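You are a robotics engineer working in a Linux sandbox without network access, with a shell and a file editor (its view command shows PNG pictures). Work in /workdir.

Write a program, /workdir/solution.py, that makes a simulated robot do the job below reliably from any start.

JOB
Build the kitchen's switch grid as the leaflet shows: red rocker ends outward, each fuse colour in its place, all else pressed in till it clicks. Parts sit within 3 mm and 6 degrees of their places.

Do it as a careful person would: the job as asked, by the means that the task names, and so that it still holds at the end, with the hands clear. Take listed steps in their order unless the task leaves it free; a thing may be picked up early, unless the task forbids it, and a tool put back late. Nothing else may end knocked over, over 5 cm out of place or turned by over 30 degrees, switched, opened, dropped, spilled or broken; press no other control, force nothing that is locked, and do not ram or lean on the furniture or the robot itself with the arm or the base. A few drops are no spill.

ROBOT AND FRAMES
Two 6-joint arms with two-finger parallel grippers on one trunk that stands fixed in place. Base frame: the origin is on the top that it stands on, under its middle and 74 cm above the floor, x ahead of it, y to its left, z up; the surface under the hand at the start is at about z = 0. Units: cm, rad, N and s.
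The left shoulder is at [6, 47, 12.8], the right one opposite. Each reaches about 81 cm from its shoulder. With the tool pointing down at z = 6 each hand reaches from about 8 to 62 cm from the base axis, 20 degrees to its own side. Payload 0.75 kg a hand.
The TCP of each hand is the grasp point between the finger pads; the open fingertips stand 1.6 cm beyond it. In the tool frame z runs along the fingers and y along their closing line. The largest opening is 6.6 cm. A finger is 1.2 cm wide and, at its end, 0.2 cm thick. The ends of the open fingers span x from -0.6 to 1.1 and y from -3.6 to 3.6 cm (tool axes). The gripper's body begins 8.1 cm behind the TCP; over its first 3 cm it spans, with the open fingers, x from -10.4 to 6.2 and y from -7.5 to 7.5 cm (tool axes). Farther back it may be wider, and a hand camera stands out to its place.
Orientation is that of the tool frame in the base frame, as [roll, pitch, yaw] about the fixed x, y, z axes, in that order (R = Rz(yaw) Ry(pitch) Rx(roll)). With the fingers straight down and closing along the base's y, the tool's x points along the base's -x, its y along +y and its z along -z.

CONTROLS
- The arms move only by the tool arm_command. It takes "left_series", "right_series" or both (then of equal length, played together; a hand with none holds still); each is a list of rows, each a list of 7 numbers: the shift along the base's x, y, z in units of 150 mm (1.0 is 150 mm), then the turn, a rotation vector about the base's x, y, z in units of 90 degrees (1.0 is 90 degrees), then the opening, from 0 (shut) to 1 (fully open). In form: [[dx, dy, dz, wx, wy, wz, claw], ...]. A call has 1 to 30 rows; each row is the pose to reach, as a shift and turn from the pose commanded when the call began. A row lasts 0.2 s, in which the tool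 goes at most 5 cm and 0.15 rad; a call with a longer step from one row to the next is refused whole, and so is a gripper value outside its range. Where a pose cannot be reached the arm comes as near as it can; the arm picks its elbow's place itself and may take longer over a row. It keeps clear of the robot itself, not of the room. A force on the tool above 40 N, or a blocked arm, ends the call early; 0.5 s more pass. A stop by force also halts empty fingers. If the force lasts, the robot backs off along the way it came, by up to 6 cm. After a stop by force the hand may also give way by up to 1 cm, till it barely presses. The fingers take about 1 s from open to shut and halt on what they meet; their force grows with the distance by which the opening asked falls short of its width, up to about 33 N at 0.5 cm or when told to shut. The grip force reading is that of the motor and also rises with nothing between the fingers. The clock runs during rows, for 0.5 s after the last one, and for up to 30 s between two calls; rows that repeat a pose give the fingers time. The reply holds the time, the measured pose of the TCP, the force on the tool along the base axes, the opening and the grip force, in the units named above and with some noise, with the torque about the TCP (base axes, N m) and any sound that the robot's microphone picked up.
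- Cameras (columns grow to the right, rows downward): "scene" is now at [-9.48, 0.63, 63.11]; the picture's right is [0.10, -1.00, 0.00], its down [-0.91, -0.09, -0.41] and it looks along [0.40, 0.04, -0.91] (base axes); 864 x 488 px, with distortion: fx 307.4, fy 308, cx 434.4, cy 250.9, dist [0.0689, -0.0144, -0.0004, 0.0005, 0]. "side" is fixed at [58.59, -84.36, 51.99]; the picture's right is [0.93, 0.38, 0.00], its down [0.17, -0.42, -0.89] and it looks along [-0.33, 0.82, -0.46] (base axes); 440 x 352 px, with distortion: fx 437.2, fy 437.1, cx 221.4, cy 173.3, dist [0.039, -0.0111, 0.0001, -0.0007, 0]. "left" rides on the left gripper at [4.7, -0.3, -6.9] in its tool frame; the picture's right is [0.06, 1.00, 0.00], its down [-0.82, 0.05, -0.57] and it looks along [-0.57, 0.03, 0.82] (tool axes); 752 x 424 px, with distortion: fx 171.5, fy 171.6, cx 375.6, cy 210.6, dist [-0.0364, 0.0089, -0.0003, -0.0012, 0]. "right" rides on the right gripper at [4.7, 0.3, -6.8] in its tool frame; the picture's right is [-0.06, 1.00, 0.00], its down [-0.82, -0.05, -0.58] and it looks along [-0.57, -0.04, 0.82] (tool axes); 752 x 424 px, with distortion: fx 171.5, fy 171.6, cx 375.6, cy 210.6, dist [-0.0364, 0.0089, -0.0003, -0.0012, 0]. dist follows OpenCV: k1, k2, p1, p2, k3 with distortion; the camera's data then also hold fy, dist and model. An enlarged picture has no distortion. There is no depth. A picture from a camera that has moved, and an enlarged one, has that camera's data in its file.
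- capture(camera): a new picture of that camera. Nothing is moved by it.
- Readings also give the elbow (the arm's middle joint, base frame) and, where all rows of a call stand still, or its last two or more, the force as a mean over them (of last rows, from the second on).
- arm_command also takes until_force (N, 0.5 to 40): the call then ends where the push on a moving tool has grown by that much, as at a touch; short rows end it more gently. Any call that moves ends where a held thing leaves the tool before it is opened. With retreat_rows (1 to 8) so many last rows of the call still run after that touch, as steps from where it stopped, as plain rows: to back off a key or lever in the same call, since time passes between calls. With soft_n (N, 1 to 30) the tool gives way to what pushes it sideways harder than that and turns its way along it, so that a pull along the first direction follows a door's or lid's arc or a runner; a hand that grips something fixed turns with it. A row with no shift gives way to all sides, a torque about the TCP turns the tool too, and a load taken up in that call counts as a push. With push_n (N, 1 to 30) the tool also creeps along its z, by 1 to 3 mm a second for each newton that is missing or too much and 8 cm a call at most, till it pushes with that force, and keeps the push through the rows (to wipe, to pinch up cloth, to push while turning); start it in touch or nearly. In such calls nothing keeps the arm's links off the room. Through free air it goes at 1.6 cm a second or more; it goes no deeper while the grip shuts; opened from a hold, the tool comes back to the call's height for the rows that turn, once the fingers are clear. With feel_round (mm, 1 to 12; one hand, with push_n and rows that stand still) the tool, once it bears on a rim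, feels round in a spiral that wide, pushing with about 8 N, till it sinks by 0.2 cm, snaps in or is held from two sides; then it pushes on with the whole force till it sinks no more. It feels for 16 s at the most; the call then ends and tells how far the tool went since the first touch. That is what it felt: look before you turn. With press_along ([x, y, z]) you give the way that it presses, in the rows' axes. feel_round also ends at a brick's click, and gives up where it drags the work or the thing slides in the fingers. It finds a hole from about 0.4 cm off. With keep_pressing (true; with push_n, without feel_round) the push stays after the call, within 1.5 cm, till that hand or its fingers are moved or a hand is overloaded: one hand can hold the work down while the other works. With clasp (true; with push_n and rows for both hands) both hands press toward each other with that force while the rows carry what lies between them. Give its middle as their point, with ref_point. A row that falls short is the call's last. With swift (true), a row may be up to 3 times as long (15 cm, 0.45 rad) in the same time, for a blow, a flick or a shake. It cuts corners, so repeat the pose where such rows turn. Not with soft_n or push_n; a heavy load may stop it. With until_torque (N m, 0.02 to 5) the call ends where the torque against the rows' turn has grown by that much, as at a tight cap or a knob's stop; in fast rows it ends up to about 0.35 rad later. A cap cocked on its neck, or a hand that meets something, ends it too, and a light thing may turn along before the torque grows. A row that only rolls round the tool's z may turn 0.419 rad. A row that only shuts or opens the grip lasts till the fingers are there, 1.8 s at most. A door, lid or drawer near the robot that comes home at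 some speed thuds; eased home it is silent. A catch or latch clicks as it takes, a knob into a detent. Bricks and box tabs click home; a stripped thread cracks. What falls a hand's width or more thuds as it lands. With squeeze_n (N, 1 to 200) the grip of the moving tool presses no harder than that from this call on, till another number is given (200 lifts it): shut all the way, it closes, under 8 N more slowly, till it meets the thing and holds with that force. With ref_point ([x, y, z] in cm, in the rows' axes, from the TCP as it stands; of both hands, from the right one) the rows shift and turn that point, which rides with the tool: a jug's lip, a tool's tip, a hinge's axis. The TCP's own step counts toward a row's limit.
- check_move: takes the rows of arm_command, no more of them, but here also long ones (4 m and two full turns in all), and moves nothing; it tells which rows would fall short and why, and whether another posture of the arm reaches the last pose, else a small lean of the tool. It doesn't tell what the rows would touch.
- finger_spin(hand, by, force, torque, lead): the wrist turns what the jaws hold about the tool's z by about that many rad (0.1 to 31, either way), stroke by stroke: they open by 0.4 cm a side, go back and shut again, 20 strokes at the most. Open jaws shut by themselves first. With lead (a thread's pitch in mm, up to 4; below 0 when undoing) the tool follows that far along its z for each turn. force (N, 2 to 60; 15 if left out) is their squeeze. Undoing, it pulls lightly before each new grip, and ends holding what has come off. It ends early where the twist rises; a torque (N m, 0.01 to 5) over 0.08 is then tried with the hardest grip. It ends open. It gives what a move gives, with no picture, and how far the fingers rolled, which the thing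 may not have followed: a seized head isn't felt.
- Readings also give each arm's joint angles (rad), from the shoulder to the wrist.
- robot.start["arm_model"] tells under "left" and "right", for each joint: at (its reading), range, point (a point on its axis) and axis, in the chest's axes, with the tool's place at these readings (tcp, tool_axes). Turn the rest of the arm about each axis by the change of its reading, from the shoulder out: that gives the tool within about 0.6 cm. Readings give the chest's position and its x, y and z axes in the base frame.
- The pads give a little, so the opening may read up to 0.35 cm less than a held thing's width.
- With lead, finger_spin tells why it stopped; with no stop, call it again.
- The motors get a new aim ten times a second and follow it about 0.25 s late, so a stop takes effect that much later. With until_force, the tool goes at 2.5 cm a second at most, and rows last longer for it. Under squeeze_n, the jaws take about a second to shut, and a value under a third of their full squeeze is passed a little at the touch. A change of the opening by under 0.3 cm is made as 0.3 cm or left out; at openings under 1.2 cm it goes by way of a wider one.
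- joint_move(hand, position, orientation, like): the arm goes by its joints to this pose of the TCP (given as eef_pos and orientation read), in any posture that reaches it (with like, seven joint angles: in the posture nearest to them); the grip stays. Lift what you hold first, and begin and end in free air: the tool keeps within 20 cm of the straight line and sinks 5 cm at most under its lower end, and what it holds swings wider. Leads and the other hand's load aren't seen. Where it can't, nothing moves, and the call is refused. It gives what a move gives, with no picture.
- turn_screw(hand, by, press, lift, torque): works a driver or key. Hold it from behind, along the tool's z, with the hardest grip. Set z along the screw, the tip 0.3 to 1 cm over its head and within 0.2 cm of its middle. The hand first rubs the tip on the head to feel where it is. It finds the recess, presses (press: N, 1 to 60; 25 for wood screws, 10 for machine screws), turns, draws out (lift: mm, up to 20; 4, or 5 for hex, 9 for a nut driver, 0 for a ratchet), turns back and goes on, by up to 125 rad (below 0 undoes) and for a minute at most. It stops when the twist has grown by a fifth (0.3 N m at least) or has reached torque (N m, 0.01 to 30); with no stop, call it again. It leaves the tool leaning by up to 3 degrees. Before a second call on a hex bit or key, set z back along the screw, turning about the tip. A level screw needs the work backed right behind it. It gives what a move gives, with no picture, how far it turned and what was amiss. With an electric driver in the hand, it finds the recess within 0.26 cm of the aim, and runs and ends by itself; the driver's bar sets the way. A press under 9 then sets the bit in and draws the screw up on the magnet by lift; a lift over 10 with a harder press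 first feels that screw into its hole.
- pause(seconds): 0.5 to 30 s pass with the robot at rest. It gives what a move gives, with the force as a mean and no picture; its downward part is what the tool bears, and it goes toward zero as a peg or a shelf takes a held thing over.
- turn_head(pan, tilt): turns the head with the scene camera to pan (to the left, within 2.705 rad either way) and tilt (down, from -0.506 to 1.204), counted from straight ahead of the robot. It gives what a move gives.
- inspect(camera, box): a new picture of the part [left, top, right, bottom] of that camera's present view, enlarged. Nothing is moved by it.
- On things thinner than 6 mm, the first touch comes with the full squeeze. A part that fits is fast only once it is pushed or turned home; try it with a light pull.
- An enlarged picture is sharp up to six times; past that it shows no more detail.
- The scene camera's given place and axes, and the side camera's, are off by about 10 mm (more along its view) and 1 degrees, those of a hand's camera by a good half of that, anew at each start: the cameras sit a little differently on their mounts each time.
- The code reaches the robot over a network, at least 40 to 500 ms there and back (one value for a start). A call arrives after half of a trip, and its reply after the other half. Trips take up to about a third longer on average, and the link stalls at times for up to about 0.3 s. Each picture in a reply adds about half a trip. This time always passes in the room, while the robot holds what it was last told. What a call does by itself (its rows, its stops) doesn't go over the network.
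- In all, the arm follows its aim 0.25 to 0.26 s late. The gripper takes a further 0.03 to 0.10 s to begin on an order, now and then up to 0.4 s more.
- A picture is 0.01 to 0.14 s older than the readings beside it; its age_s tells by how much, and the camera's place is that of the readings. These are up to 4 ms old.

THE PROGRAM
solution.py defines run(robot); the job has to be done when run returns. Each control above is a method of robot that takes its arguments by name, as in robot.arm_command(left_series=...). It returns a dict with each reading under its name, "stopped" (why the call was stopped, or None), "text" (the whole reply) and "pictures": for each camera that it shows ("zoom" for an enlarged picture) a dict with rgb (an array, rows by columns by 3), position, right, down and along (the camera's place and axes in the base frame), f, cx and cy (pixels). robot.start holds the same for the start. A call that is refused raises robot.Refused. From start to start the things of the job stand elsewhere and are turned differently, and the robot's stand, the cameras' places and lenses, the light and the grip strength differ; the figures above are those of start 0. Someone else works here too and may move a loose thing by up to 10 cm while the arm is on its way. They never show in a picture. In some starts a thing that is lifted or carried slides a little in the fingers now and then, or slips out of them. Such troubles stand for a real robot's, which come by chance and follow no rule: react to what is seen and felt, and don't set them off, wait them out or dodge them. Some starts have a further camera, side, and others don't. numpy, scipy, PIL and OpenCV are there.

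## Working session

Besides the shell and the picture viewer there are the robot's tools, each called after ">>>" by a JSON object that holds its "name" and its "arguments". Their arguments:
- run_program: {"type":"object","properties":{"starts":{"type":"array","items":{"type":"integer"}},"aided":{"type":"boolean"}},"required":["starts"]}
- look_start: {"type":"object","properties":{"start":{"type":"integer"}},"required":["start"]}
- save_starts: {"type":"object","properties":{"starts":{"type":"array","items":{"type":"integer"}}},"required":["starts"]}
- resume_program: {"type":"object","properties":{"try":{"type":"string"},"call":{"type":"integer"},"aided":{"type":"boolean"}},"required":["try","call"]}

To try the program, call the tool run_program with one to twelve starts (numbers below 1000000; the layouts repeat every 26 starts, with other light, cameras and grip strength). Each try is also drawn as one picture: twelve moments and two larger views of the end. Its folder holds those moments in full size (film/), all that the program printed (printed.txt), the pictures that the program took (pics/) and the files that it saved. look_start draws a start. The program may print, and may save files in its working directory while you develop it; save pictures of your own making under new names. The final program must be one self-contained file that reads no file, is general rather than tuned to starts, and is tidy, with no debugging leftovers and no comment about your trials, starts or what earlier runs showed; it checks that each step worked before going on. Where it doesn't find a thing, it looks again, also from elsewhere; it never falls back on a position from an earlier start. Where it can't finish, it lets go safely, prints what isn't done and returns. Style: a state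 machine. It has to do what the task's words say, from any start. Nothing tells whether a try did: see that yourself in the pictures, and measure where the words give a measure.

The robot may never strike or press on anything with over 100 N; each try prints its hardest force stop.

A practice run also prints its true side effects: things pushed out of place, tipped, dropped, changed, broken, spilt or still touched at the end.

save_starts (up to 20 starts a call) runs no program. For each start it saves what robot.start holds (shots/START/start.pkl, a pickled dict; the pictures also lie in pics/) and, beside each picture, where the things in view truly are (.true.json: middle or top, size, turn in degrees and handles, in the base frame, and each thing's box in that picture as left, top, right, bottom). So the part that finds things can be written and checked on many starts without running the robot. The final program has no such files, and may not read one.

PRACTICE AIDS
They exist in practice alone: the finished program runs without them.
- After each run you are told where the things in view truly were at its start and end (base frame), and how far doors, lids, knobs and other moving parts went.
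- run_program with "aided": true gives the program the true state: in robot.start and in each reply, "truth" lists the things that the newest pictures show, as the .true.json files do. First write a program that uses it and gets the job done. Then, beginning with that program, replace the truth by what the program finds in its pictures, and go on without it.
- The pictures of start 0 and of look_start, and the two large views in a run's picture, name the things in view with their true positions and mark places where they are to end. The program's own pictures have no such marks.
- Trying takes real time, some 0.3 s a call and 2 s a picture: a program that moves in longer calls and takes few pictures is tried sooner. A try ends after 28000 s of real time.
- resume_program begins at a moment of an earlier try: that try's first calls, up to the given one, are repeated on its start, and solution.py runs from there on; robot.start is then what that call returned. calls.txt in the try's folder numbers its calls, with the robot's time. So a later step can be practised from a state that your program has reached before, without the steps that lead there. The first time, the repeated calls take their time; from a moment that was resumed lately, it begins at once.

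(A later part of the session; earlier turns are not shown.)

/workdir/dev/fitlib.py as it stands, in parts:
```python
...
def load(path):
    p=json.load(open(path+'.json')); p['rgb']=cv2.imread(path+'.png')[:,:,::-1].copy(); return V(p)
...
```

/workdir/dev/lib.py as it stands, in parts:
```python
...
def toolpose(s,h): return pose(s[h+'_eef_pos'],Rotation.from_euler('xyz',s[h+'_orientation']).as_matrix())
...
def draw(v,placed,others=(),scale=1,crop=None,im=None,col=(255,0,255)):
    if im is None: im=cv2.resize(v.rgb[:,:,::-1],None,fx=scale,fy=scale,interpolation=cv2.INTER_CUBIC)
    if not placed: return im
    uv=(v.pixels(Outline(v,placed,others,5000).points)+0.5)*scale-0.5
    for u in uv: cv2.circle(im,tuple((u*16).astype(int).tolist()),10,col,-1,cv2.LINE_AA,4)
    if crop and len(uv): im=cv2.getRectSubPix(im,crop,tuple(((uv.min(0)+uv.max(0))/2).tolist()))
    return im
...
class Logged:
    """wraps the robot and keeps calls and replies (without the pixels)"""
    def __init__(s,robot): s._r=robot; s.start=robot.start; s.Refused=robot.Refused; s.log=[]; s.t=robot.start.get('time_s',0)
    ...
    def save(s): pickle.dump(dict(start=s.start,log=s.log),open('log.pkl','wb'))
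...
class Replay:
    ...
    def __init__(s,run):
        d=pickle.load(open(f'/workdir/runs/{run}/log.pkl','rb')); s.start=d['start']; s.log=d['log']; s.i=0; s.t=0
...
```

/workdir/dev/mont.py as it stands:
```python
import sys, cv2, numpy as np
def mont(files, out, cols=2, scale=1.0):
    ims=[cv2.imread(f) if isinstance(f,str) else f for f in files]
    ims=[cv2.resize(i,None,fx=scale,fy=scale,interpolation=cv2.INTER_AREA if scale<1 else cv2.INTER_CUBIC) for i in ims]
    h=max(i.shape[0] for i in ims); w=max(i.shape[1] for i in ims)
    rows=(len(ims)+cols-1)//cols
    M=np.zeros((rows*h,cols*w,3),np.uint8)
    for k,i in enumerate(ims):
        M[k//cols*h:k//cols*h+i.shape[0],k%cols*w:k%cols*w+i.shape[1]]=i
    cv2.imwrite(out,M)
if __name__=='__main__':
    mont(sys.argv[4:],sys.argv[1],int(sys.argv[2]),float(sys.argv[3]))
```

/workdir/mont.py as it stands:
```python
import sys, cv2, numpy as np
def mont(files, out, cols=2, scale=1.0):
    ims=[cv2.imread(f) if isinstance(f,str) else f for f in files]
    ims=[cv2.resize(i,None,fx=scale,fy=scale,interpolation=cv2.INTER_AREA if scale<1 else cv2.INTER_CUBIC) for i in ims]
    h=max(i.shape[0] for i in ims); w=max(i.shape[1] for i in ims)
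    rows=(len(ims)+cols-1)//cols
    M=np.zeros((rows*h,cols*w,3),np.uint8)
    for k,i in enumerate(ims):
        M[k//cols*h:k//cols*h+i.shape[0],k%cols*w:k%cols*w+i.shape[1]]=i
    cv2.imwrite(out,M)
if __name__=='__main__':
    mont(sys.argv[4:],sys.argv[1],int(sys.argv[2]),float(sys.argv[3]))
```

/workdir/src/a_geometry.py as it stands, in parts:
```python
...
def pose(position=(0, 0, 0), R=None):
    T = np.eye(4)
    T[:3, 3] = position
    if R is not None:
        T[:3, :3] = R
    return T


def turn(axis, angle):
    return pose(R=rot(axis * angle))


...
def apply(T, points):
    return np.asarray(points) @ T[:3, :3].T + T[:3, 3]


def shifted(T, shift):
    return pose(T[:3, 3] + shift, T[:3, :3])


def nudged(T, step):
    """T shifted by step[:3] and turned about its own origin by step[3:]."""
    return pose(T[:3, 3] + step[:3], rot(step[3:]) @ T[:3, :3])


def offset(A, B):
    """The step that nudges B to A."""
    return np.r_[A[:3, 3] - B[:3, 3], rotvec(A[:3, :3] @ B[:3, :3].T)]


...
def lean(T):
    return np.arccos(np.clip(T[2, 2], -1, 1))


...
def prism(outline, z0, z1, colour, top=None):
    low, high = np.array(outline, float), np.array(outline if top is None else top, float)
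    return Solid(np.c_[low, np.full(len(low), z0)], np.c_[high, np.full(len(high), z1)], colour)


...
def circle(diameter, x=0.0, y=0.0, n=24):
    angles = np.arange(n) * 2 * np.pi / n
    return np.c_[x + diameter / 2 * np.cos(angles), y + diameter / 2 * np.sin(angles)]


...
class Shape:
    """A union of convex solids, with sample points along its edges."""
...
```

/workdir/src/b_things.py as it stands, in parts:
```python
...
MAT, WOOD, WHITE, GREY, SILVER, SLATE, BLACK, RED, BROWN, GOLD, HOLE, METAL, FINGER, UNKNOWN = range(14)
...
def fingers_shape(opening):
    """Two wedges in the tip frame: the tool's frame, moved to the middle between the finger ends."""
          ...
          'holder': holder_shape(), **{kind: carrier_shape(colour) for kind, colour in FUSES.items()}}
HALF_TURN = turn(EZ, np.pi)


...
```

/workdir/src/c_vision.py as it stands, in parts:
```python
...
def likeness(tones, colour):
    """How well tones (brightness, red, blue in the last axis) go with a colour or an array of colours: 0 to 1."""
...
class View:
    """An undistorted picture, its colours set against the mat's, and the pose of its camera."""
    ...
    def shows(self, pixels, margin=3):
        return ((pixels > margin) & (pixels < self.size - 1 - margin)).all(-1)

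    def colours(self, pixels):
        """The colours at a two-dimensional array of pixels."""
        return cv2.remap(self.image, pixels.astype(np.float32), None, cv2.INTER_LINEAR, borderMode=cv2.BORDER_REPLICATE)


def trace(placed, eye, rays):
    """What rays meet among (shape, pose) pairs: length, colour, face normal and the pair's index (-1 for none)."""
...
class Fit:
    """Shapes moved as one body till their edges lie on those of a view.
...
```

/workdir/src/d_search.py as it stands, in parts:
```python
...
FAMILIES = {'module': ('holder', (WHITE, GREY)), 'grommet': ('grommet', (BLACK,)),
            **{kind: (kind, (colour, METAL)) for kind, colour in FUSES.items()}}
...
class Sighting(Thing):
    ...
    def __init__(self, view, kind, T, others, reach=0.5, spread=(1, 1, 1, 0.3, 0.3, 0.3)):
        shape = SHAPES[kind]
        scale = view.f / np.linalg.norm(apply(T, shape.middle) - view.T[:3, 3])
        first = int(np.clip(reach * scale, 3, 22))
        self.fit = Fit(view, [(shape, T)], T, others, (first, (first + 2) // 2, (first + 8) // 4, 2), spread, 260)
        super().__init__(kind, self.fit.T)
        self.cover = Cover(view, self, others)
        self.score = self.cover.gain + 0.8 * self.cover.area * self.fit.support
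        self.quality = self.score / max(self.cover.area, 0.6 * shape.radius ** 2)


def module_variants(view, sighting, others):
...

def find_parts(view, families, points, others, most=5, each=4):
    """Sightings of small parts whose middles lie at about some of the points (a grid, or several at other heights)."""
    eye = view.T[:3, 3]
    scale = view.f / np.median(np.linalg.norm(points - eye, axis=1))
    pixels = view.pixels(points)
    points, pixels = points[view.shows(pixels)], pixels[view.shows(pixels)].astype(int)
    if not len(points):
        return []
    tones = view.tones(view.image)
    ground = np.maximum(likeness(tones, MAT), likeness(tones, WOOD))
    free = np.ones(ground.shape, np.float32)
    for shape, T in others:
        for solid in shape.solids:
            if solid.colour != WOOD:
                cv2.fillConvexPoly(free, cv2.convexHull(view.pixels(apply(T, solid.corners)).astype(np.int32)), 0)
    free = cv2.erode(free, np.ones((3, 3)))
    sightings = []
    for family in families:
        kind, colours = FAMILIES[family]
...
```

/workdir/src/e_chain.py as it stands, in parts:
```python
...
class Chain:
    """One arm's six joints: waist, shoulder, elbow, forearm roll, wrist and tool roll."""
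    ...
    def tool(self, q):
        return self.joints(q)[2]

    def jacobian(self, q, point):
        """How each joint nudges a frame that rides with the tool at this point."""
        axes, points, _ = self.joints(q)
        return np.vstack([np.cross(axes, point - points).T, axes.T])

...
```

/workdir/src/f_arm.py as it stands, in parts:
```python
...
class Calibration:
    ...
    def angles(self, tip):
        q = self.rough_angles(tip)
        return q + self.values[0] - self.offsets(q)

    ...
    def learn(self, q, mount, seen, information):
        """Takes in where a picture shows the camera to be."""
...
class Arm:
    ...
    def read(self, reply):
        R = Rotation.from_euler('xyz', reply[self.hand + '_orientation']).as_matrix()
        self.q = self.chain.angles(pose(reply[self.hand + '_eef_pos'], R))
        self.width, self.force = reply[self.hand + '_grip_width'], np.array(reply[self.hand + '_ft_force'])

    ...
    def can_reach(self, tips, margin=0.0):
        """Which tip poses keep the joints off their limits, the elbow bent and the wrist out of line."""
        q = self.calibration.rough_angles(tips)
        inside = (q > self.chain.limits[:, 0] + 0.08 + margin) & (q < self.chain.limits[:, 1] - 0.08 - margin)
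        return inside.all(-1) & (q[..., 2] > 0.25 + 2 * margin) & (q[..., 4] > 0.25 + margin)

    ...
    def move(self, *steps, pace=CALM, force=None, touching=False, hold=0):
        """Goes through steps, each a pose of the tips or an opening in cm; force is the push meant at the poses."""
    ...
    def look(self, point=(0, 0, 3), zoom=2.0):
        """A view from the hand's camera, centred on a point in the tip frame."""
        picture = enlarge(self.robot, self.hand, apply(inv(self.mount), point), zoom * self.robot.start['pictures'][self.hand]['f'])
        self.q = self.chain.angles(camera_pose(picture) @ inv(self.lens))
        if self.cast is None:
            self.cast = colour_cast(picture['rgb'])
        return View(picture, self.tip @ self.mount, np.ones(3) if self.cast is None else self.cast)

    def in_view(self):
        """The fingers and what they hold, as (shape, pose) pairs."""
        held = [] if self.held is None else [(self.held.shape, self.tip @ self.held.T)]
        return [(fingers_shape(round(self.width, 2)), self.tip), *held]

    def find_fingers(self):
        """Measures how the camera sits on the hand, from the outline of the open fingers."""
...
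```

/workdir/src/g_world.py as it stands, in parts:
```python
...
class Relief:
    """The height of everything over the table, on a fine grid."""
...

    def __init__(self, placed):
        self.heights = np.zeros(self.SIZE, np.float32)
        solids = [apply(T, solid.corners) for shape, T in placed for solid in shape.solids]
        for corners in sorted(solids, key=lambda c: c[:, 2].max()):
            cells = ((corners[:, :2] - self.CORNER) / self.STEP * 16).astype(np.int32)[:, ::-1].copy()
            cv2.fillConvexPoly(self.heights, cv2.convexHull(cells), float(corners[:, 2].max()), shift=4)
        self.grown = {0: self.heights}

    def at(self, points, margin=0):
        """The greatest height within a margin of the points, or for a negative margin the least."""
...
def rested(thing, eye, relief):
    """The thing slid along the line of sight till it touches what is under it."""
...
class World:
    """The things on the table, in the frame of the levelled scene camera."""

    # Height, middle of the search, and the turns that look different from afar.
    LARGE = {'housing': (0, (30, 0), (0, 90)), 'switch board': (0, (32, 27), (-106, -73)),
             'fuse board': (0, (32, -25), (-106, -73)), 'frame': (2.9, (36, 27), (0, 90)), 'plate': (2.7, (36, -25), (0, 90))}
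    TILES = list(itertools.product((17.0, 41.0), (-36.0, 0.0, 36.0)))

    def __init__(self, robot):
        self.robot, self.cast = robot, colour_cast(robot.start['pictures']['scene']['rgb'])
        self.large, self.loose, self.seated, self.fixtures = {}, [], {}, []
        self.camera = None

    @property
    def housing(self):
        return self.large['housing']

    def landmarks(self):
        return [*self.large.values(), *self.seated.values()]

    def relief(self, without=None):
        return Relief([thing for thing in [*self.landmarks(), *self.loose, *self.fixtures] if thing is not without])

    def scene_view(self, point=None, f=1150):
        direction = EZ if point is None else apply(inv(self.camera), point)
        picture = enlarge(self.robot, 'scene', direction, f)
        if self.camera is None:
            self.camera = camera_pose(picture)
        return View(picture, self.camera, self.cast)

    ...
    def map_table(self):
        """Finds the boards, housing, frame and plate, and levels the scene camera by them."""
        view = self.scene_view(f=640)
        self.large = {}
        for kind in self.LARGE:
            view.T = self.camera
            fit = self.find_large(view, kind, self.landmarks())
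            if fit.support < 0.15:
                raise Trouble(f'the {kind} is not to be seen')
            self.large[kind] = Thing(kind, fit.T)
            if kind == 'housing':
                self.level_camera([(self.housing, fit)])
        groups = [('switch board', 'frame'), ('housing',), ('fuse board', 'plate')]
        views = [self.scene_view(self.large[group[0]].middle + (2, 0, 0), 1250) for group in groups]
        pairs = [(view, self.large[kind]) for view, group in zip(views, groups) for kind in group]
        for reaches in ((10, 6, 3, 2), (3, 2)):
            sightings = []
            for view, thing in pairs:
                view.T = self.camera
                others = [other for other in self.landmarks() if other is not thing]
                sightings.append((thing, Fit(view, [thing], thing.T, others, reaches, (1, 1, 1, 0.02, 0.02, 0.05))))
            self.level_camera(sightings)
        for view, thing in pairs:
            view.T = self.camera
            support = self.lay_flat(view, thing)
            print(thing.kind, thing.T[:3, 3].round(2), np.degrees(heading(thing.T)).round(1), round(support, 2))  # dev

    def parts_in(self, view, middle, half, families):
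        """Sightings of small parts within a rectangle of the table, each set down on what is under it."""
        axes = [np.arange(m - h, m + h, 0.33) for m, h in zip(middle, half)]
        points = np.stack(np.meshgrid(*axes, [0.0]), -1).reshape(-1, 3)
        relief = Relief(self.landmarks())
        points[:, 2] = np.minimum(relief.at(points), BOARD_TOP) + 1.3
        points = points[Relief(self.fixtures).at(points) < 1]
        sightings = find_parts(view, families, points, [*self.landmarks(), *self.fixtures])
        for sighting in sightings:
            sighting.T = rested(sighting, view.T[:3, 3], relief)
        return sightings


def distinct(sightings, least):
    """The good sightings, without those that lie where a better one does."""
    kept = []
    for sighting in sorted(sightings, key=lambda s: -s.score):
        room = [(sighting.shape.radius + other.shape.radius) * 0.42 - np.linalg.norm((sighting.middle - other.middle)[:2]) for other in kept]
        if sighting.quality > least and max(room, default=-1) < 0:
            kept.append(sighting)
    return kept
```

```bash
cd /workdir; python - <<'E'
import re
p='src/g_world.py'; s=open(p).read()
s=s.replace('''    def __init__(self, placed):
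        self.heights = np.zeros(self.SIZE, np.float32)
''','''    def __init__(self, placed, under=0):
        self.heights = np.zeros(self.SIZE, np.float32)
''').replace('''        self.grown = {0: self.heights}
''','''        self.heights = np.maximum(self.heights, under)
        self.grown = {0: self.heights}
''')
s=s.replace('''    TILES = list(itertools.product((17.0, 41.0), (-36.0, 0.0, 36.0)))
''','''    TILES = list(itertools.product((17.0, 41.0), (-34.0, 0.0, 34.0)))
''')
s=s.replace('''        self.large, self.loose, self.seated, self.fixtures = {}, [], {}, []
        self.camera = None
''','''        self.large, self.loose, self.seated = {}, [], {}
        self.camera = self.barred = self.backdrop = None
        self.robot_parts = [(ARM_BASE, pose((*arm.chain.shoulder[:2], 0))) for arm in arms] + [(MAST, np.eye(4))]
''').replace("def __init__(self, robot):\n        self.robot, self.cast","def __init__(self, robot, arms):\n        self.robot, self.cast")
s=s.replace('''        return Relief([thing for thing in [*self.landmarks(), *self.loose, *self.fixtures] if thing is not without])
''','''        things = [thing for thing in [*self.landmarks(), *self.loose] if thing is not without]
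        return Relief(things + self.robot_parts, self.backdrop)
''')
i=s.index("    def parts_in("); j=s.index("def distinct(")
s=s[:i]+'''    def map_surroundings(self):
        """Bars what is not table top, and takes what is barred behind the boards as rising steeply."""
        view = self.scene_view(f=400)
        cells = np.stack(np.meshgrid(*(np.arange(n // 4) for n in Relief.SIZE), [0], indexing='ij'), -1)[:, :, 0]
        points = cells * 4 * Relief.STEP + (*Relief.CORNER, 0)
        pixels = view.pixels(points)
        tones = view.tones(view.colours(pixels))
        table = (cv2.blur(np.maximum(likeness(tones, MAT), likeness(tones, WOOD)), (3, 3)) > 0.4) & view.shows(pixels)
        table |= cv2.pointPolygonTest is None or view.covered(self.landmarks())[tuple(np.clip(pixels, 0, view.size - 1).astype(int).T[::-1])].T > 0
        count, labels = cv2.connectedComponents(table.astype(np.uint8))
        table = labels == 1 + np.bincount(labels.ravel(), minlength=count)[1:].argmax()
        barred = cv2.morphologyEx((~table).astype(np.uint8), cv2.MORPH_OPEN, cv2.getStructuringElement(cv2.MORPH_ELLIPSE, (17, 17)))
        depth = cv2.distanceTransform(barred, cv2.DIST_L2, 3) * 4 * Relief.STEP
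        behind = barred * (points[..., 0] > 40) * (points[..., 1] > -24) * np.clip(2 * depth, 9, 30)
        self.barred, self.backdrop = (np.kron(grid, np.ones((4, 4))).astype(np.float32) for grid in (barred, behind))

    def parts_in(self, view, middle, half, families, others=()):
        """Sightings of small parts within a rectangle of the table, each set down on what is under it."""
        axes = [np.arange(m - h, m + h, 0.33) for m, h in zip(middle, half)]
        points = np.stack(np.meshgrid(*axes, [0.0]), -1).reshape(-1, 3)
        points = points[Relief(self.robot_parts, self.barred).at(points, 0.5) == 0]
        relief = Relief(self.landmarks())
        points[:, 2] = relief.at(points) + 1.3
        sightings = find_parts(view, families, points, [*self.landmarks(), *others])
        for sighting in sightings:
            sighting.T = rested(sighting, view.T[:3, 3], relief)
        return sightings

    def survey(self):
        """Finds all loose parts anew."""
        sightings = []
        for middle in self.TILES:
            sightings += self.parts_in(self.scene_view((*middle, 1), 1350), middle, (13, 18), FAMILIES)
        self.loose = distinct(sightings)
        for s in self.loose:  # dev
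            print('  %-10s' % s.kind, s.middle.round(1), 'tilt %3d q%.2f sup%.2f' % (np.degrees(lean(s.T)), s.quality, s.fit.support))  # dev

    def orient(self, arm, view):
        """Improves an arm's calibration from the landmarks in its camera's view."""
        doubt = arm.calibration.doubt(arm.q, view.T[:3, 3]) + np.diag([0.05, 0.05, 0.05, 0.002, 0.002, 0.002]) ** 2
        blur = view.f * (np.trace(doubt[3:, 3:]) ** 0.5 + np.trace(doubt[:3, :3]) ** 0.5 / view.T[2, 3])
        reach, told = int(np.clip(blur, 6, 24)), view.T
        chance, best = np.random.default_rng(0), None
        for attempt in range(16 if blur > 24 else 3):
            view.T = nudged(told, chance.multivariate_normal(np.zeros(6), doubt) * (attempt > 0))
            others = [*self.loose, *((shape, view.T @ inv(told) @ T) for shape, T in arm.in_view())]
            fit = Fit(view, self.landmarks(), view.T, others, (reach, reach * 2 // 3, reach // 3 + 2, 3, 2, 2), np.linalg.inv(9 * doubt), 500)
            if best is None or fit.support > best[0].support:
                best = fit, view.T @ inv(fit.T) @ view.T
            if fit.support > 0.4:
                break
        fit, seen = best
        good = fit.support > 0.25 and fit.count > 80
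        print('    orient', arm.hand, 'blur %d tries %d sup %.2f n %d' % (blur, attempt, fit.support, fit.count), (offset(seen, told) * (10, 10, 10, 1e3, 1e3, 1e3)).round(1))  # dev
        if good:
            arm.calibration.learn(arm.q, arm.mount, seen, fit.information)
        view.T = arm.tip @ arm.mount
        return good


'''+s[j:]
s=s.replace("        table |= cv2.pointPolygonTest is None or view.covered(self.landmarks())[tuple(np.clip(pixels, 0, view.size - 1).astype(int).T[::-1])].T > 0\n",
"        table |= cv2.remap(view.covered(self.landmarks()), pixels.astype(np.float32), None, cv2.INTER_NEAREST) > 0\n")
s=s.replace("def distinct(sightings, least):","def distinct(sightings):").replace("sighting.quality > least and","sighting.plausible and")
open(p,'w').write(s)

p='src/c_vision.py'; s=open(p).read()
s=s.replace('''    def colours(self, pixels):
''','''    def covered(self, placed):
        """A mask of the pixels that some shapes cover with anything but wood."""
        mask = np.zeros(self.image.shape[:2], np.float32)
        for shape, T in placed:
            for solid in shape.solids:
                if solid.colour != WOOD:
                    cv2.fillConvexPoly(mask, cv2.convexHull(self.pixels(apply(T, solid.corners)).astype(np.int32)), 1)
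        return cv2.dilate(mask, np.ones((3, 3)))

    def colours(self, pixels):
''')
open(p,'w').write(s)
p='src/d_search.py'; s=open(p).read()
i=s.index("    free = np.ones(ground.shape"); j=s.index("    sightings = []\n    for family")
s=s[:i]+"    free = 1 - view.covered(others)\n"+s[j:]
s=s.replace('''        self.quality = self.score / max(self.cover.area, 0.6 * shape.radius ** 2)
''','''        self.quality = self.score / max(self.cover.area, 0.6 * shape.radius ** 2)
        self.plausible = self.quality > 0.55 and self.fit.support > 0.2
''').replace("most=5, each=4","most=6, each=4")
open(p,'w').write(s)
p='src/b_things.py'; s=open(p).read()
s=s.replace("HALF_TURN = turn(EZ, np.pi)\n","""ARM_BASE = Shape([prism(circle(21), 0, 3, FINGER), prism(circle(14), 3, 20, FINGER)])
MAST = Shape([prism(circle(9, 3), 0, 9, FINGER), prism(circle(7, 1), 9, 40, FINGER)])
HALF_TURN = turn(EZ, np.pi)
""")
open(p,'w').write(s)
E
cat > solution.py <<'E'
import sys; sys.path.insert(0,'/workdir/dev')
from lib import *
DOWN=np.diag([-1.,1,-1])
def down(x,y,z,yaw=0,tilt=0): return pose((x,y,z),rot(EZ*yaw)@rot(EY*tilt)@DOWN)
def settle(arm,goal,tol=0.12,tries=4,**k):
    for i in range(tries):
        e=offset(arm.tip,goal); print('      settle',i,(e*(10,10,10,1e3,1e3,1e3)).round(1))
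        if np.linalg.norm(e[:3])<tol: return
        arm.move(goal,**k)
def run(robot):
    robot=Logged(robot); cv2.setNumThreads(1); rec=[]
    try:
        arms=[Arm(robot,h) for h in ('left','right')]; w=World(robot,arms)
        for a in arms: a.move(down(24,45*a.side,25),pace=a.FAST)
        robot.turn_head(pan=0,tilt=1.0)
        w.map_table(); w.map_surroundings(); w.survey(); print('t',robot.t)
        for a in arms:
            a.find_fingers()
            for x,y,z,yaw,t in ((26,26,14,-0.3,0),(24,18,14,-1.8,0.3),(24,20,14,0.7,-0.4),(20,8,13,-0.6,0)):
                a.move(down(x,y*a.side,z,yaw*a.side,t),pace=a.FAST)
                w.orient(a,a.look((0,0,5),1.5))
            print(a.calibration.values.round(3)[[0,3,4]])
            # contact test
            rel=w.relief(); P=np.array([(x,y*a.side,0) for x in range(12,24) for y in range(4,24)],float); P=P[rel.at(P,3.5)==0]
            p=P[np.linalg.norm(P-(17,8*a.side,0),axis=1).argmin()]
            a.move(0.0,down(*p[:2],12,-0.6*a.side),down(*p[:2],2,-0.6*a.side),pace=a.FAST); w.orient(a,a.look((0,0,5),1.5))
            settle(a,down(*p[:2],1,-0.6*a.side))
            for F in (0,3,6,10,15,20,26,10,0):
                try: a.move(down(*p[:2],0,-0.6*a.side),force=np.array([0,0,-F]),pace=a.SLOW,hold=2)
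                except Trouble as e: print(e); break
                rec.append((a.hand,F,a.q.copy(),a.aim.copy(),a.force.copy(),a.tip))
                print('  F',F,a.force,(offset(a.tip,down(*p[:2],0,-0.6*a.side))*(10,10,10,1e3,1e3,1e3)).round(1),((a.aim-a.q-a.sag(a.q))*1e3).round(0))
                if F==20: w.orient(a,a.look((0,0,5),1.5))
            a.move(down(*p[:2],13,-0.6*a.side),6.7)
            if a.hand=='left': a.move(down(24,45*a.side,25),pace=a.FAST)
        # drag test
        H=w.housing.T; c=[H@turn(EZ,k*np.pi/2)@pose((0,7.17,5.6),DOWN@rot(EZ*f)) for k in range(4) for f in (0,np.pi)]
        G=min((g for g in c if a.can_reach(g)),key=lambda g:np.linalg.norm(g[:2,3]-a.chain.shoulder[:2])+abs(a.calibration.angles(g)[5]))
        a.move(2.5,shifted(G,(0,0,7)),shifted(G,(0,0,3))); w.orient(a,a.look((0,0,5),1.5)); settle(a,shifted(G,(0,0,2)),0.2); a.move(G,0.0,hold=2); print('width',a.width)
        for k in range(1,5):
            a.move(shifted(G,(-1.7*k,0,0)),touching=True); print('drag',a.force,offset(a.tip,G))
        a.move(2.5,shifted(a.tip,(0,0,7)),touching=True)
    finally: robot.save(); pickle.dump((rec,[(t.kind,t.T) for t in w.landmarks()+w.loose]),open('rec.pkl','wb'))
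E
```

```text
(no output)
```

>>> {"name": "run_program", "arguments": {"starts": [9,11]}}

```text
start 9: the program ran to its end; ended at 86 s after 68 calls; force stops 2, the hardest at 45 N; side effects: none; picture: runs/009_start9/film.png
truly, at the start (base frame, cm): switch housing middle [31.6, 3.2, 3.4], turned -88.0 degrees; fuse carrier middle [47.5, -6.0, 0.6], turned 64.0 degrees; fuse carrier middle [25.6, -9.2, 0.6], turned -49.0 degrees; fuse carrier middle [32.3, -35.0, 1.8], turned 39.0 degrees; fuse carrier middle [24.7, -40.1, 0.6], turned 65.0 degrees; cable grommet middle [29.7, 26.4, 2.0], turned 124.0 degrees; cable grommet middle [26.0, 32.2, 2.0], turned 38.0 degrees; grid frame middle [40.5, 29.5, 2.5], turned -90.0 degrees; switch module middle [38.0, 43.7, 2.0], turned 95.0 degrees; fuse holder middle [30.5, -10.1, 2.1], turned 82.0 degrees; switch module middle [19.4, 17.8, 1.9], turned -136.0 degrees; fuse holder middle [29.4, -19.8, 3.0], turned -90.0 degrees; switch module middle [40.0, 16.5, 2.0], turned -101.0 degrees; fuse holder middle [29.4, -25.2, 3.0], turned -90.0 degrees; switch module middle [28.2, 16.4, 2.0], turned -109.0 degrees; fuse holder middle [36.1, -7.7, 1.8], turned 96.0 degrees
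truly, at the end (base frame, cm): switch housing middle [26.9, 2.6, 3.4], turned -91.0 degrees; fuse carrier middle [47.5, -6.0, 0.6], turned 64.0 degrees; fuse carrier middle [25.6, -9.2, 0.6], turned -49.0 degrees; fuse carrier middle [32.3, -35.0, 1.8], turned 39.0 degrees; fuse carrier middle [24.7, -40.1, 0.6], turned 65.0 degrees; cable grommet middle [29.7, 26.4, 2.0], turned 124.0 degrees; cable grommet middle [26.0, 32.2, 2.0], turned 38.0 degrees; grid frame middle [40.5, 29.5, 2.5], turned -90.0 degrees; switch module middle [38.0, 43.7, 2.0], turned 95.0 degrees; fuse holder middle [30.5, -10.1, 2.1], turned 82.0 degrees; switch module middle [19.4, 17.8, 1.9], turned -136.0 degrees; fuse holder middle [29.4, -19.8, 3.0], turned -90.0 degrees; switch module middle [40.0, 16.5, 2.0], turned -101.0 degrees; fuse holder middle [29.4, -25.2, 3.0], turned -90.0 degrees; switch module middle [28.2, 16.4, 2.0], turned -109.0 degrees; fuse holder middle [36.0, -8.0, 1.8], turned 91.0 degrees
 5.  1.  4. -0.]
  F 3 [-0.7  3.1  1.2] [ 0.6  2.5 -5.3 13.2 -0.1  1.2] [-3.  6. -1. -2.  4. -1.]
  F 6 [0.3 1.1 1.3] [ 0.4  3.4 -5.6 18.8  1.1 -0.6] [-3.  6.  6. -5. -3.  5.]
  F 10 [ 0.7 -1.4 13.3] [ 0.   3.6 -8.3 21.8  4.1 -0.8] [-3. 17. 17. -1. -3.  2.]
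  F 15 [ 0.2  0.3 24. ] [-0.   3.6 -8.4 22.4  1.3 -0.9] [-2. 40. 28. -1. -1.  3.]
  F 20 [-1.9  0.5 37.5] [-0.   3.6 -8.5 22.4  1.3 -0.9] [ 1. 62. 38.  0.  0.  7.]
    orient left blur 10 tries 2 sup 0.07 n 24 [-2.1 -0.5 -1.3 -5.3 -3.1 -7.8]
the left arm was stopped: stopped in row 3 (left hand): the force on the tool passed its limit at 45 N (the readings are from after the stop); the commanded pose is now the measured one
fingers right [ 0.752 -0.296 -0.712  0.001  0.003 -0.003] 0.54
    orient right blur 47 tries 0 sup 0.69 n 324 [ -2.5  -2.3  -0.2 -42.   -3.5  44.2]
    orient right blur 11 tries 0 sup 0.61 n 395 [-0.9  1.   0.1 -1.8  0.8 -1.7]
    orient right blur 9 tries 0 sup 0.62 n 364 [-0.4  0.2 -1.5 -7.6 -6.7  1.7]
    orient right blur 6 tries 0 sup 0.55 n 221 [ 0.3  0.2  0.4 -0.8  1.   0.3]
[[ 0.012  0.003  0.002 -0.033  0.026 -0.021]
 [-0.15   0.257  0.007 -0.    -0.     0.   ]
 [-0.058  0.001 -0.015  0.    -0.003 -0.002]]
    orient right blur 8 tries 2 sup 0.29 n 67 [-0.4 -0.3  1.2  3.6 -3.7  8.3]
      settle 0 [-1.3  0.3  6.5  4.7  2.   9.9]
      settle 1 [ 1.1 -0.1 -0.1 -1.1 -3.8  2.2]
  F 0 [0.4 0.6 1.2] [ 1.3  1.5  0.6 -0.9 -3.4  1.8] [ 1.  5. 16.  7. -7. -0.]
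  F 3 [0.9 4.8 7.1] [ 1.3  1.3 -0.1  1.9 -3.9 -0. ] [ 1.  3. 19.  6.  0. -3.]
  F 6 [ 1.2  4.8 10.6] [ 0.9  0.8 -0.1  0.1  0.8 -4.2] [ 3. 18. 25. -0.  0. -4.]
  F 10 [ 0.1  3.4 20. ] [ 0.8  0.8 -0.2  0.1  0.8 -4.2] [ 5. 35. 34. -5. -1. -4.]
  F 15 [ 0.8  5.2 29.3] [ 0.7  0.9 -0.3  0.   0.9 -1.2] [ 4. 57. 46. -6. -0. -2.]
the right arm was stopped: stopped in row 3 (right hand): the force on the tool passed its limit at 44 N (the readings are from after the stop); the commanded pose is now the measured one
    orient right blur 7 tries 0 sup 0.47 n 214 [-0.3 -0.3 -0.  -0.2 -2.1  0. ]
      settle 0 [ 0.9  0.   9.3  4.1 -4.   3.5]
      settle 1 [-0.4 -1.9 -3.  -5.   1.1  2.2]
      settle 2 [-2.1 -2.3 -3.1 -9.   5.9  2.1]
      settle 3 [-1.2 -1.6 -2.9 -5.   4.   2.1]
width 0.27
drag [8.  7.1 2.3] [-0.508 -0.341  0.221  0.006 -0.016 -0.018]
drag [9.  5.1 3.3] [-1.57  -0.715  0.174  0.004 -0.023 -0.029]
drag [9.5 2.8 3.8] [-2.866 -0.832  0.117  0.002 -0.026 -0.042]
drag [9.7 4.1 3.3] [-4.554 -0.727  0.086  0.004 -0.022 -0.043]

start 11: the program crashed; ended at 66 s after 44 calls; force stops 2, the hardest at 51 N; side effects: none; picture: runs/009_start11/film.png
truly, at the start (base frame, cm): switch housing middle [23.9, -0.9, 3.4], turned -174.0 degrees; fuse carrier middle [23.8, -30.2, 3.0], turned -90.0 degrees; fuse carrier middle [46.3, -10.5, 0.6], turned -31.0 degrees; fuse carrier middle [21.1, -36.8, 3.0], turned -157.0 degrees; fuse carrier middle [27.1, -44.9, 0.6], turned 50.0 degrees; cable grommet middle [21.4, 33.0, 2.0], turned -127.0 degrees; cable grommet middle [39.2, 37.1, 1.3], turned 173.0 degrees; grid frame middle [40.5, 24.5, 2.5], turned -90.0 degrees; switch module middle [28.4, 35.6, 2.4], turned -145.0 degrees; fuse holder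 middle [30.0, -16.4, 2.4], turned 161.0 degrees; switch module middle [29.2, 27.2, 3.2], turned -90.0 degrees; fuse holder middle [29.4, -24.8, 3.0], turned -90.0 degrees; switch module middle [39.7, 11.4, 1.7], turned -90.0 degrees; fuse holder middle [19.0, -29.6, 1.2], turned 2.0 degrees; switch module middle [22.6, 16.6, 2.4], turned -21.0 degrees; fuse holder middle [42.2, -14.6, 2.0], turned 98.0 degrees
truly, at the end (base frame, cm): switch housing middle [15.1, -0.1, 3.4], turned -173.0 degrees; fuse carrier middle [23.8, -30.2, 3.0], turned -90.0 degrees; fuse carrier middle [46.3, -10.5, 0.6], turned -31.0 degrees; fuse carrier middle [21.1, -36.8, 3.0], turned -157.0 degrees; fuse carrier middle [27.1, -44.9, 0.6], turned 50.0 degrees; cable grommet middle [21.4, 33.0, 2.0], turned -127.0 degrees; cable grommet middle [39.2, 37.1, 1.3], turned 173.0 degrees; grid frame middle [40.5, 24.5, 2.5], turned -90.0 degrees; switch module middle [28.4, 35.6, 2.4], turned -145.0 degrees; fuse holder middle [30.0, -16.4, 2.4], turned 161.0 degrees; switch module middle [29.2, 27.2, 3.2], turned -90.0 degrees; fuse holder middle [29.4, -24.8, 3.0], turned -90.0 degrees; switch module middle [39.7, 11.4, 1.7], turned -90.0 degrees; fuse holder middle [19.0, -29.6, 1.2], turned 2.0 degrees; switch module middle [22.6, 16.6, 2.4], turned -21.0 degrees; fuse holder middle [42.2, -14.6, 2.0], turned 98.0 degrees
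rient left blur 9 tries 0 sup 0.47 n 349 [ 2.3 -1.2  0.9 -2.7  1.3 -5.4]
    orient left blur 6 tries 0 sup 0.47 n 223 [ 1.1 -0.8 -0.4  1.2 -0.9  1.7]
[[-0.009 -0.003 -0.008  0.029 -0.014  0.043]
 [ 0.756 -0.701  0.069  0.001 -0.    -0.   ]
 [-0.265 -0.119 -0.012  0.     0.003  0.004]]
    orient left blur 7 tries 2 sup 0.17 n 156 [1.  1.3 0.7 2.3 3.5 4.8]
      settle 0 [ 1.  -1.1 11.1 -4.1  0.1 -2.9]
      settle 1 [ 0.9 -0.3  0.9  2.5  0.2  1.5]
      settle 2 [ 1.   0.  -0.1  1.4 -1.3  3.4]
  F 0 [ 1.1  1.8 13.6] [ 0.8 -0.   3.9 -2.9 -1.9  0.9] [ -4.  18.  10.  -3. -10.   4.]
  F 3 [-1.4  5.3 21.3] [ 0.7 -0.   3.9 -2.9 -1.9  0.9] [ -4.  30.  12.  -2. -11.   1.]
  F 6 [-1.4  6.4 27.1] [ 0.8 -0.   3.9 -2.9 -1.9  0.9] [ -4.  42.  18.  -1. -12.   0.]
  F 10 [-0.2  3.1 38.5] [ 0.9 -0.   4.  -2.9 -1.9  0.9] [ -4.  58.  27.  -0. -13.  -0.]
the left arm was stopped: stopped in row 2 (left hand): the force on the tool passed its limit at 48 N (the readings are from after the stop); the commanded pose is now the measured one
fingers right [ 0.902  0.16  -0.635 -0.002  0.     0.002] 0.43
    orient right blur 47 tries 0 sup 0.56 n 299 [ 13.2  -1.7   1.1   3.6  11.4 -64.9]
    orient right blur 12 tries 2 sup 0.39 n 414 [-2.6 -1.7 -0.6  8.2 -2.8  2.2]
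    orient right blur 9 tries 0 sup 0.45 n 353 [ 0.5  0.3 -0.5 -1.8  0.5  0.6]
    orient right blur 6 tries 2 sup 0.21 n 239 [-0.5 -1.   0.7  2.7  0.3 -1.1]
[[-0.01   0.001 -0.002  0.015  0.001  0.046]
 [ 1.166 -0.506  0.011 -0.     0.    -0.   ]
 [-0.089  0.04   0.002  0.004  0.003  0.004]]
Traceback (most recent call last):
  File "solution.py", line 26, in run
    a.move(0.0,down(*p[:2],12,-0.6*a.side),down(*p[:2],2,-0.6*a.side),pace=a.FAST); w.orient(a,a.look((0,0,5),1.5))
    ~~~~~~^^^^^^^^^^^^^^^^^^^^^^^^^^^^^^^^^^^^^^^^^^^^^^^^^^^^^^^^^^^^^^^^^^^^^^^^
  File "/workdir/src/f_arm.py", line 167, in move
    self.play(rows, pace == self.FAST)
    ~~~~~~~~~^^^^^^^^^^^^^^^^^^^^^^^^^
  File "/workdir/src/f_arm.py", line 187, in play
    raise Trouble(f'the {self.hand} arm was stopped: {reply["stopped"]}')
lib.Trouble: the right arm was stopped: stopped in row 4 (right hand): the force on the tool passed its limit at 51 N (the readings are from after the stop); the commanded pose is now the measured one
```

```bash
cd /workdir/runs; head -42 009_start9/printed.txt; head -28 009_start11/printed.txt
```

```text
switch board [34.24 29.65 -0.  ] -90.0 0.49
frame [39.79 29.69  2.9 ] -90.1 0.52
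housing [30.91  3.42  0.  ] -87.9 0.59
fuse board [ 34.32 -22.31  -0.  ] -90.0 0.55
plate [ 40.6  -22.32   2.7 ] -90.0 0.5
  switch     [27.5 16.6  1.9] tilt  71 q1.55 sup0.80
  switch     [18.7 18.   1.9] tilt  84 q1.53 sup0.76
  switch     [39.2 16.7  2. ] tilt  92 q1.46 sup0.70
  holder     [29.8 -9.9  2.1] tilt 101 q1.38 sup0.59
  holder     [ 28.7 -25.    3. ] tilt   0 q1.39 sup0.63
  holder     [ 28.7 -19.6   3. ] tilt   0 q1.37 sup0.62
  holder     [35.4 -7.5  1.8] tilt   0 q1.30 sup0.58
  switch     [37.2 43.9  2.2] tilt   6 q0.95 sup0.32
  black fuse [ 23.9 -39.8   0.9] tilt  94 q1.02 sup0.45
  black fuse [ 37.7 -45.7   1.8] tilt 118 q0.99 sup0.25
  red fuse   [24.9 -9.1  0.8] tilt  78 q1.03 sup0.33
  grommet    [29.3 26.8  2. ] tilt 177 q1.21 sup0.50
  brown fuse [46.6 -5.9  0.9] tilt  93 q0.85 sup0.46
  grommet    [25.1 32.2  2.5] tilt 140 q1.18 sup0.46
  black fuse [ 25.8 -48.9   1.3] tilt  73 q1.11 sup0.26
  grommet    [ 28.4 -48.6   1.3] tilt  92 q1.06 sup0.22
  black fuse [ 22.2 -49.7   1.6] tilt  61 q1.00 sup0.36
  black fuse [50.2 -4.2  1.3] tilt  76 q0.86 sup0.22
  brown fuse [ 30.8 -34.1   3. ] tilt   2 q0.65 sup0.40
t 4.6
fingers left [ 0.416 -0.461 -0.654 -0.     0.001 -0.001] 0.32
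    orient left blur 48 tries 0 sup 0.54 n 249 [  0.9   4.1  -9.7  54.4 -34.4 -52.6]
    orient left blur 11 tries 0 sup 0.57 n 363 [-4.3 -3.4 -1.1 -1.2 -2.4 -0.9]
    orient left blur 9 tries 0 sup 0.62 n 386 [0.1 5.1 0.9 2.8 4.2 5.9]
    orient left blur 6 tries 0 sup 0.54 n 276 [-1.   0.5  0.4 -4.3  0.3 -4.6]
[[-0.014  0.008  0.014  0.055 -0.009  0.02 ]
 [-0.515  0.04  -0.135 -0.001 -0.    -0.   ]
 [-0.448  0.104  0.076 -0.006 -0.003  0.002]]
    orient left blur 7 tries 2 sup 0.27 n 77 [-0.2 -1.5 -0.6 -3.4 -0.  -2. ]
      settle 0 [-0.4 -0.7 13.3  2.1 -1.4 -4.4]
      settle 1 [-0.  -0.1  1.6  3.2 -4.3 -1. ]
      settle 2 [-0.8 -0.6  0.2 -0.5 -0.7 -0.1]
  F 0 [-0.1 -0.4  2.6] [ 0.3 -0.5 -0.  -5.5 -0.  -1.5] [ 2. 10.  5.  1.  4. -0.]
  F 3 [-0.7  3.1  1.2] [ 0.6  2.5 -5.3 13.2 -0.1  1.2] [-3.  6. -1. -2.  4. -1.]
  F 6 [0.3 1.1 1.3] [ 0.4  3.4 -5.6 18.8  1.1 -0.6] [-3.  6.  6. -5. -3.  5.]
  F 10 [ 0.7 -1.4 13.3] [ 0.   3.6 -8.3 21.8  4.1 -0.8] [-3. 17. 17. -1. -3.  2.]
  F 15 [ 0.2  0.3 24. ] [-0.   3.6 -8.4 22.4  1.3 -0.9] [-2. 40. 28. -1. -1.  3.]
switch board [36.4  24.05 -0.  ] -90.0 0.5
frame [41.91 24.07  2.9 ] -90.0 0.59
housing [25.31 -1.39  0.  ] -174.4 0.62
fuse board [ 36.38 -27.94  -0.  ] -90.0 0.59
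plate [ 42.68 -27.96   2.7 ] -90.0 0.4
  switch     [24.  16.1  2.4] tilt  88 q1.37 sup0.62
  switch     [41.1 11.   1.7] tilt  68 q1.38 sup0.64
  switch     [29.7 35.2  2.4] tilt  88 q1.44 sup0.70
  holder     [ 43.6 -15.1   1.9] tilt 101 q1.41 sup0.71
  holder     [ 31.4 -16.9   2.4] tilt  87 q1.40 sup0.67
  holder     [ 20.4 -30.1   1.2] tilt  87 q1.23 sup0.52
  switch     [30.6 26.7  3.2] tilt   2 q1.33 sup0.59
  holder     [ 30.8 -25.3   3. ] tilt   0 q1.36 sup0.64
  red fuse   [ 47.7 -11.    0.7] tilt  86 q1.18 sup0.60
  grommet    [23.  32.8  2. ] tilt 178 q1.09 sup0.40
  black fuse [ 39.4 -51.1   1.7] tilt  51 q1.03 sup0.24
  grommet    [40.6 36.6  1.3] tilt  96 q1.04 sup0.50
  black fuse [ 28.2 -45.    1.2] tilt  78 q0.70 sup0.31
  brown fuse [ 24.5 -30.1   4.2] tilt   0 q0.86 sup0.50
  red fuse   [ 45.7 -10.    1.8] tilt  33 q1.15 sup0.49
  brown fuse [ 22.5 -37.2   3. ] tilt   2 q0.72 sup0.41
t 5.3
fingers left [ 0.169  0.295  0.729  0.001 -0.003 -0.   ] 0.28
    orient left blur 47 tries 0 sup 0.46 n 287 [ 14.3  -8.3   3.    2.7 -34.4 -62.7]
    orient left blur 11 tries 0 sup 0.61 n 397 [-4.5 -0.3 -0.8  2.8  0.9 -1.8]
    orient left blur 9 tries 0 sup 0.47 n 349 [ 2.3 -1.2  0.9 -2.7  1.3 -5.4]
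    orient left blur 6 tries 0 sup 0.47 n 223 [ 1.1 -0.8 -0.4  1.2 -0.9  1.7]
[[-0.009 -0.003 -0.008  0.029 -0.014  0.043]
```

View /workdir/runs/009_start11/film.png

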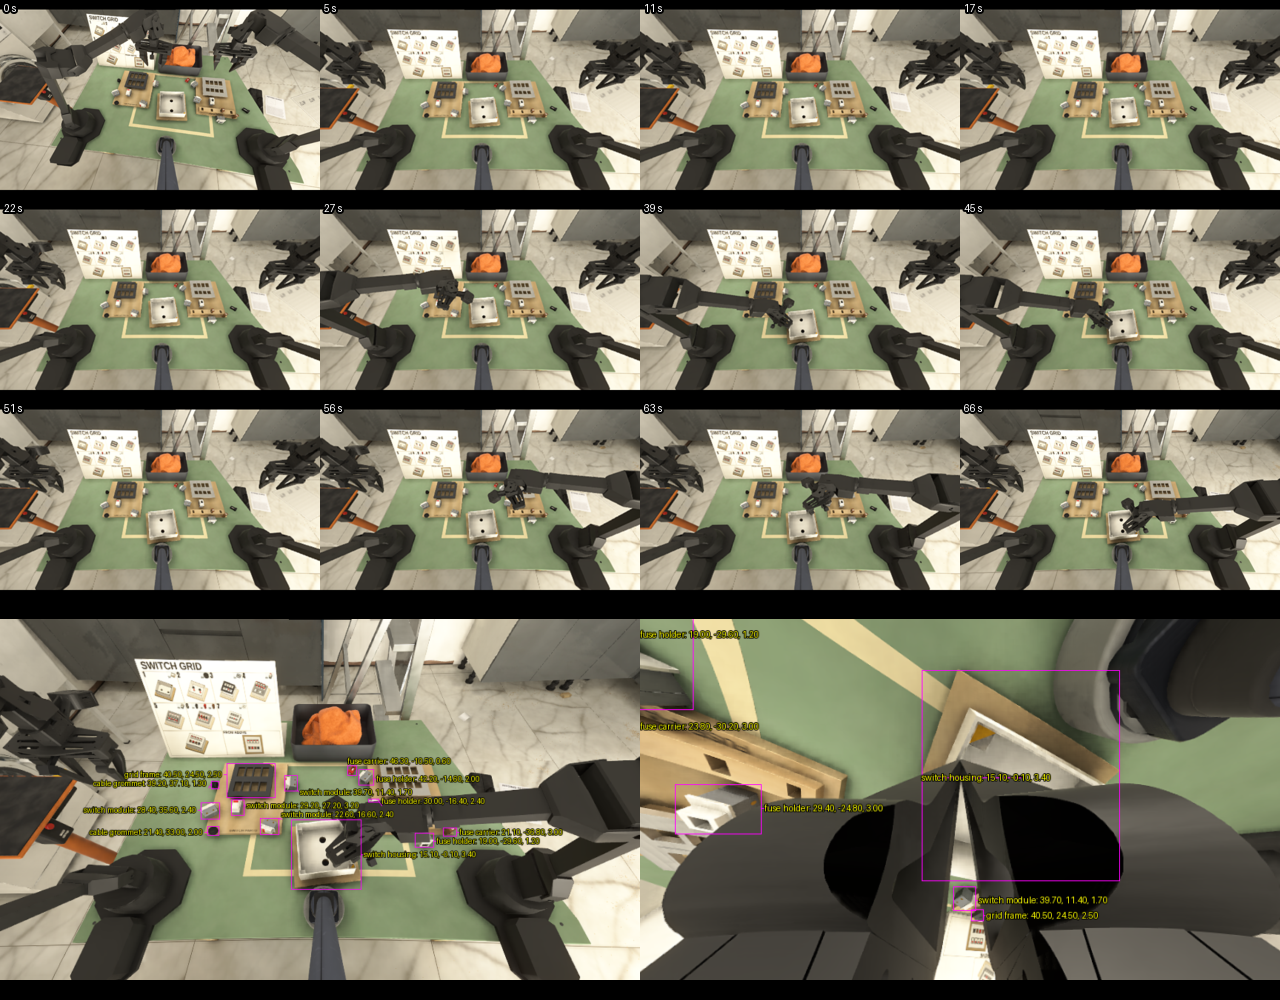

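```bash
cd /workdir/dev; export OMP_NUM_THREADS=1; cat > st1.py <<'E'
from lib import *
cv2.setNumThreads(1)
X=[];Y=[]
for run in ('009_start9','009_start11'):
    d=pickle.load(open(f'../runs/{run}/log.pkl','rb')); st=d['start']
    for h in ('left','right'):
        ch=Chain(st['arm_model'][h],np.array(st['chest position'])); prev=None; aim=toolpose(st,h)
        for l in d['log']:
            if l['name']!='arm_command' or h+'_series' not in l['args']: continue
            r=l['reply']; row=np.array(l['args'][h+'_series'][-1]); aim=nudged(aim,np.r_[row[:3]*15,row[3:6]*np.pi/2]); q=ch.angles(toolpose(r,h))
            tau=ch.jacobian(q,ch.tool(q)[:3,3]).T@np.r_[r[h+'_ft_force'],np.array(r[h+'_moment'])*100]
            lag=ch.angles(aim)-q
            if r['stopped']: aim=toolpose(r,h); prev=None; continue
            if prev is not None and np.abs(q-prev[2]).max()<0.08: X.append(lag-prev[0]); Y.append(tau-prev[1])
            prev=(lag,tau,q)
X=np.array(X);Y=np.array(Y); K=-(X*Y).sum(0)/(X*X).sum(0); print(len(X),K,(Y+K*X).std(0),Y.std(0))
ims=[]
for run in ('009_start9','009_start11'):
    R=Replay(run); st=R.start
    for h in ('left','right'):
        a=Arm(R,h); L=[l for l in R.log if l['name']=='inspect' and l['args']['camera']==h][:5]
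        for i,l in enumerate(L):
            p=dict(l['reply']['pictures']['zoom']); p['rgb']=cv2.imdecode(p['rgb'],1); view=View(p,a.mount,a.cast); shape=fingers_shape(6.6); spread=(1,1,1,.004,.004,.004); t0=time.process_time()
            starts=[pose(s) for s in itertools.product((-0.9,0,0.9),(-1.2,-0.4,0.4,1.2),(-0.7,0.7))]
            fit=max((Fit(view,[(shape,T)],T,(),(18,10,6,3),spread,150) for T in starts),key=lambda f:f.support); fit=Fit(view,[(shape,fit.T)],fit.T,(),(3,2,2),spread)
            print(run,h,i,offset(fit.T,np.eye(4))[:3].round(2),round(fit.support,2),fit.count,round(time.process_time()-t0,1))
            if i in (0,1) and run=='009_start9': ims.append(draw(view,[(shape,fit.T)]))
mont(ims,'../v/a.png',2,1)
E
python st1.py
```

```text
29 [ 6279.379 19387.459 18200.981  3861.809  2710.627   890.683] [31.84  97.062 95.719 18.693 54.566  6.382] [ 48.424 219.431 153.7    24.408  56.262   7.073]
009_start9 left 0 [ 0.4  -0.45 -0.61] 0.31 478 0.2
009_start9 left 1 [ 0.63 -0.72 -0.99] 0.34 361 0.1
009_start9 left 2 [ 0.44 -0.49 -0.72] 0.34 388 0.1
009_start9 left 3 [ 0.78 -0.77 -1.57] 0.75 305 0.1
009_start9 left 4 [ 0.6  -0.85 -0.96] 0.27 360 0.1
009_start9 right 0 [ 0.75 -0.3  -0.71] 0.54 498 0.1
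009_start9 right 1 [ 0.75 -0.29 -0.73] 0.66 386 0.1
009_start9 right 2 [ 0.75 -0.3  -0.72] 0.57 388 0.2
009_start9 right 3 [ 0.75 -0.3  -0.73] 0.56 386 0.1
009_start9 right 4 [ 0.75 -0.3  -0.72] 0.66 388 0.1
009_start11 left 0 [0.17 0.3  0.73] 0.28 642 0.2
009_start11 left 1 [0.17 0.3  0.73] 0.22 612 0.2
009_start11 left 2 [0.23 0.35 0.53] 0.22 593 0.2
009_start11 left 3 [0.21 0.32 0.61] 0.25 607 0.2
009_start11 left 4 [0.23 0.34 0.52] 0.28 592 0.2
009_start11 right 0 [ 0.9   0.16 -0.63] 0.43 499 0.2
009_start11 right 1 [ 0.89  0.17 -0.61] 0.53 392 0.1
009_start11 right 2 [ 0.89  0.16 -0.6 ] 0.38 395 0.1
009_start11 right 3 [ 0.89  0.16 -0.61] 0.43 392 0.1
009_start11 right 4 [ 0.89  0.17 -0.62] 0.56 390 0.1
```

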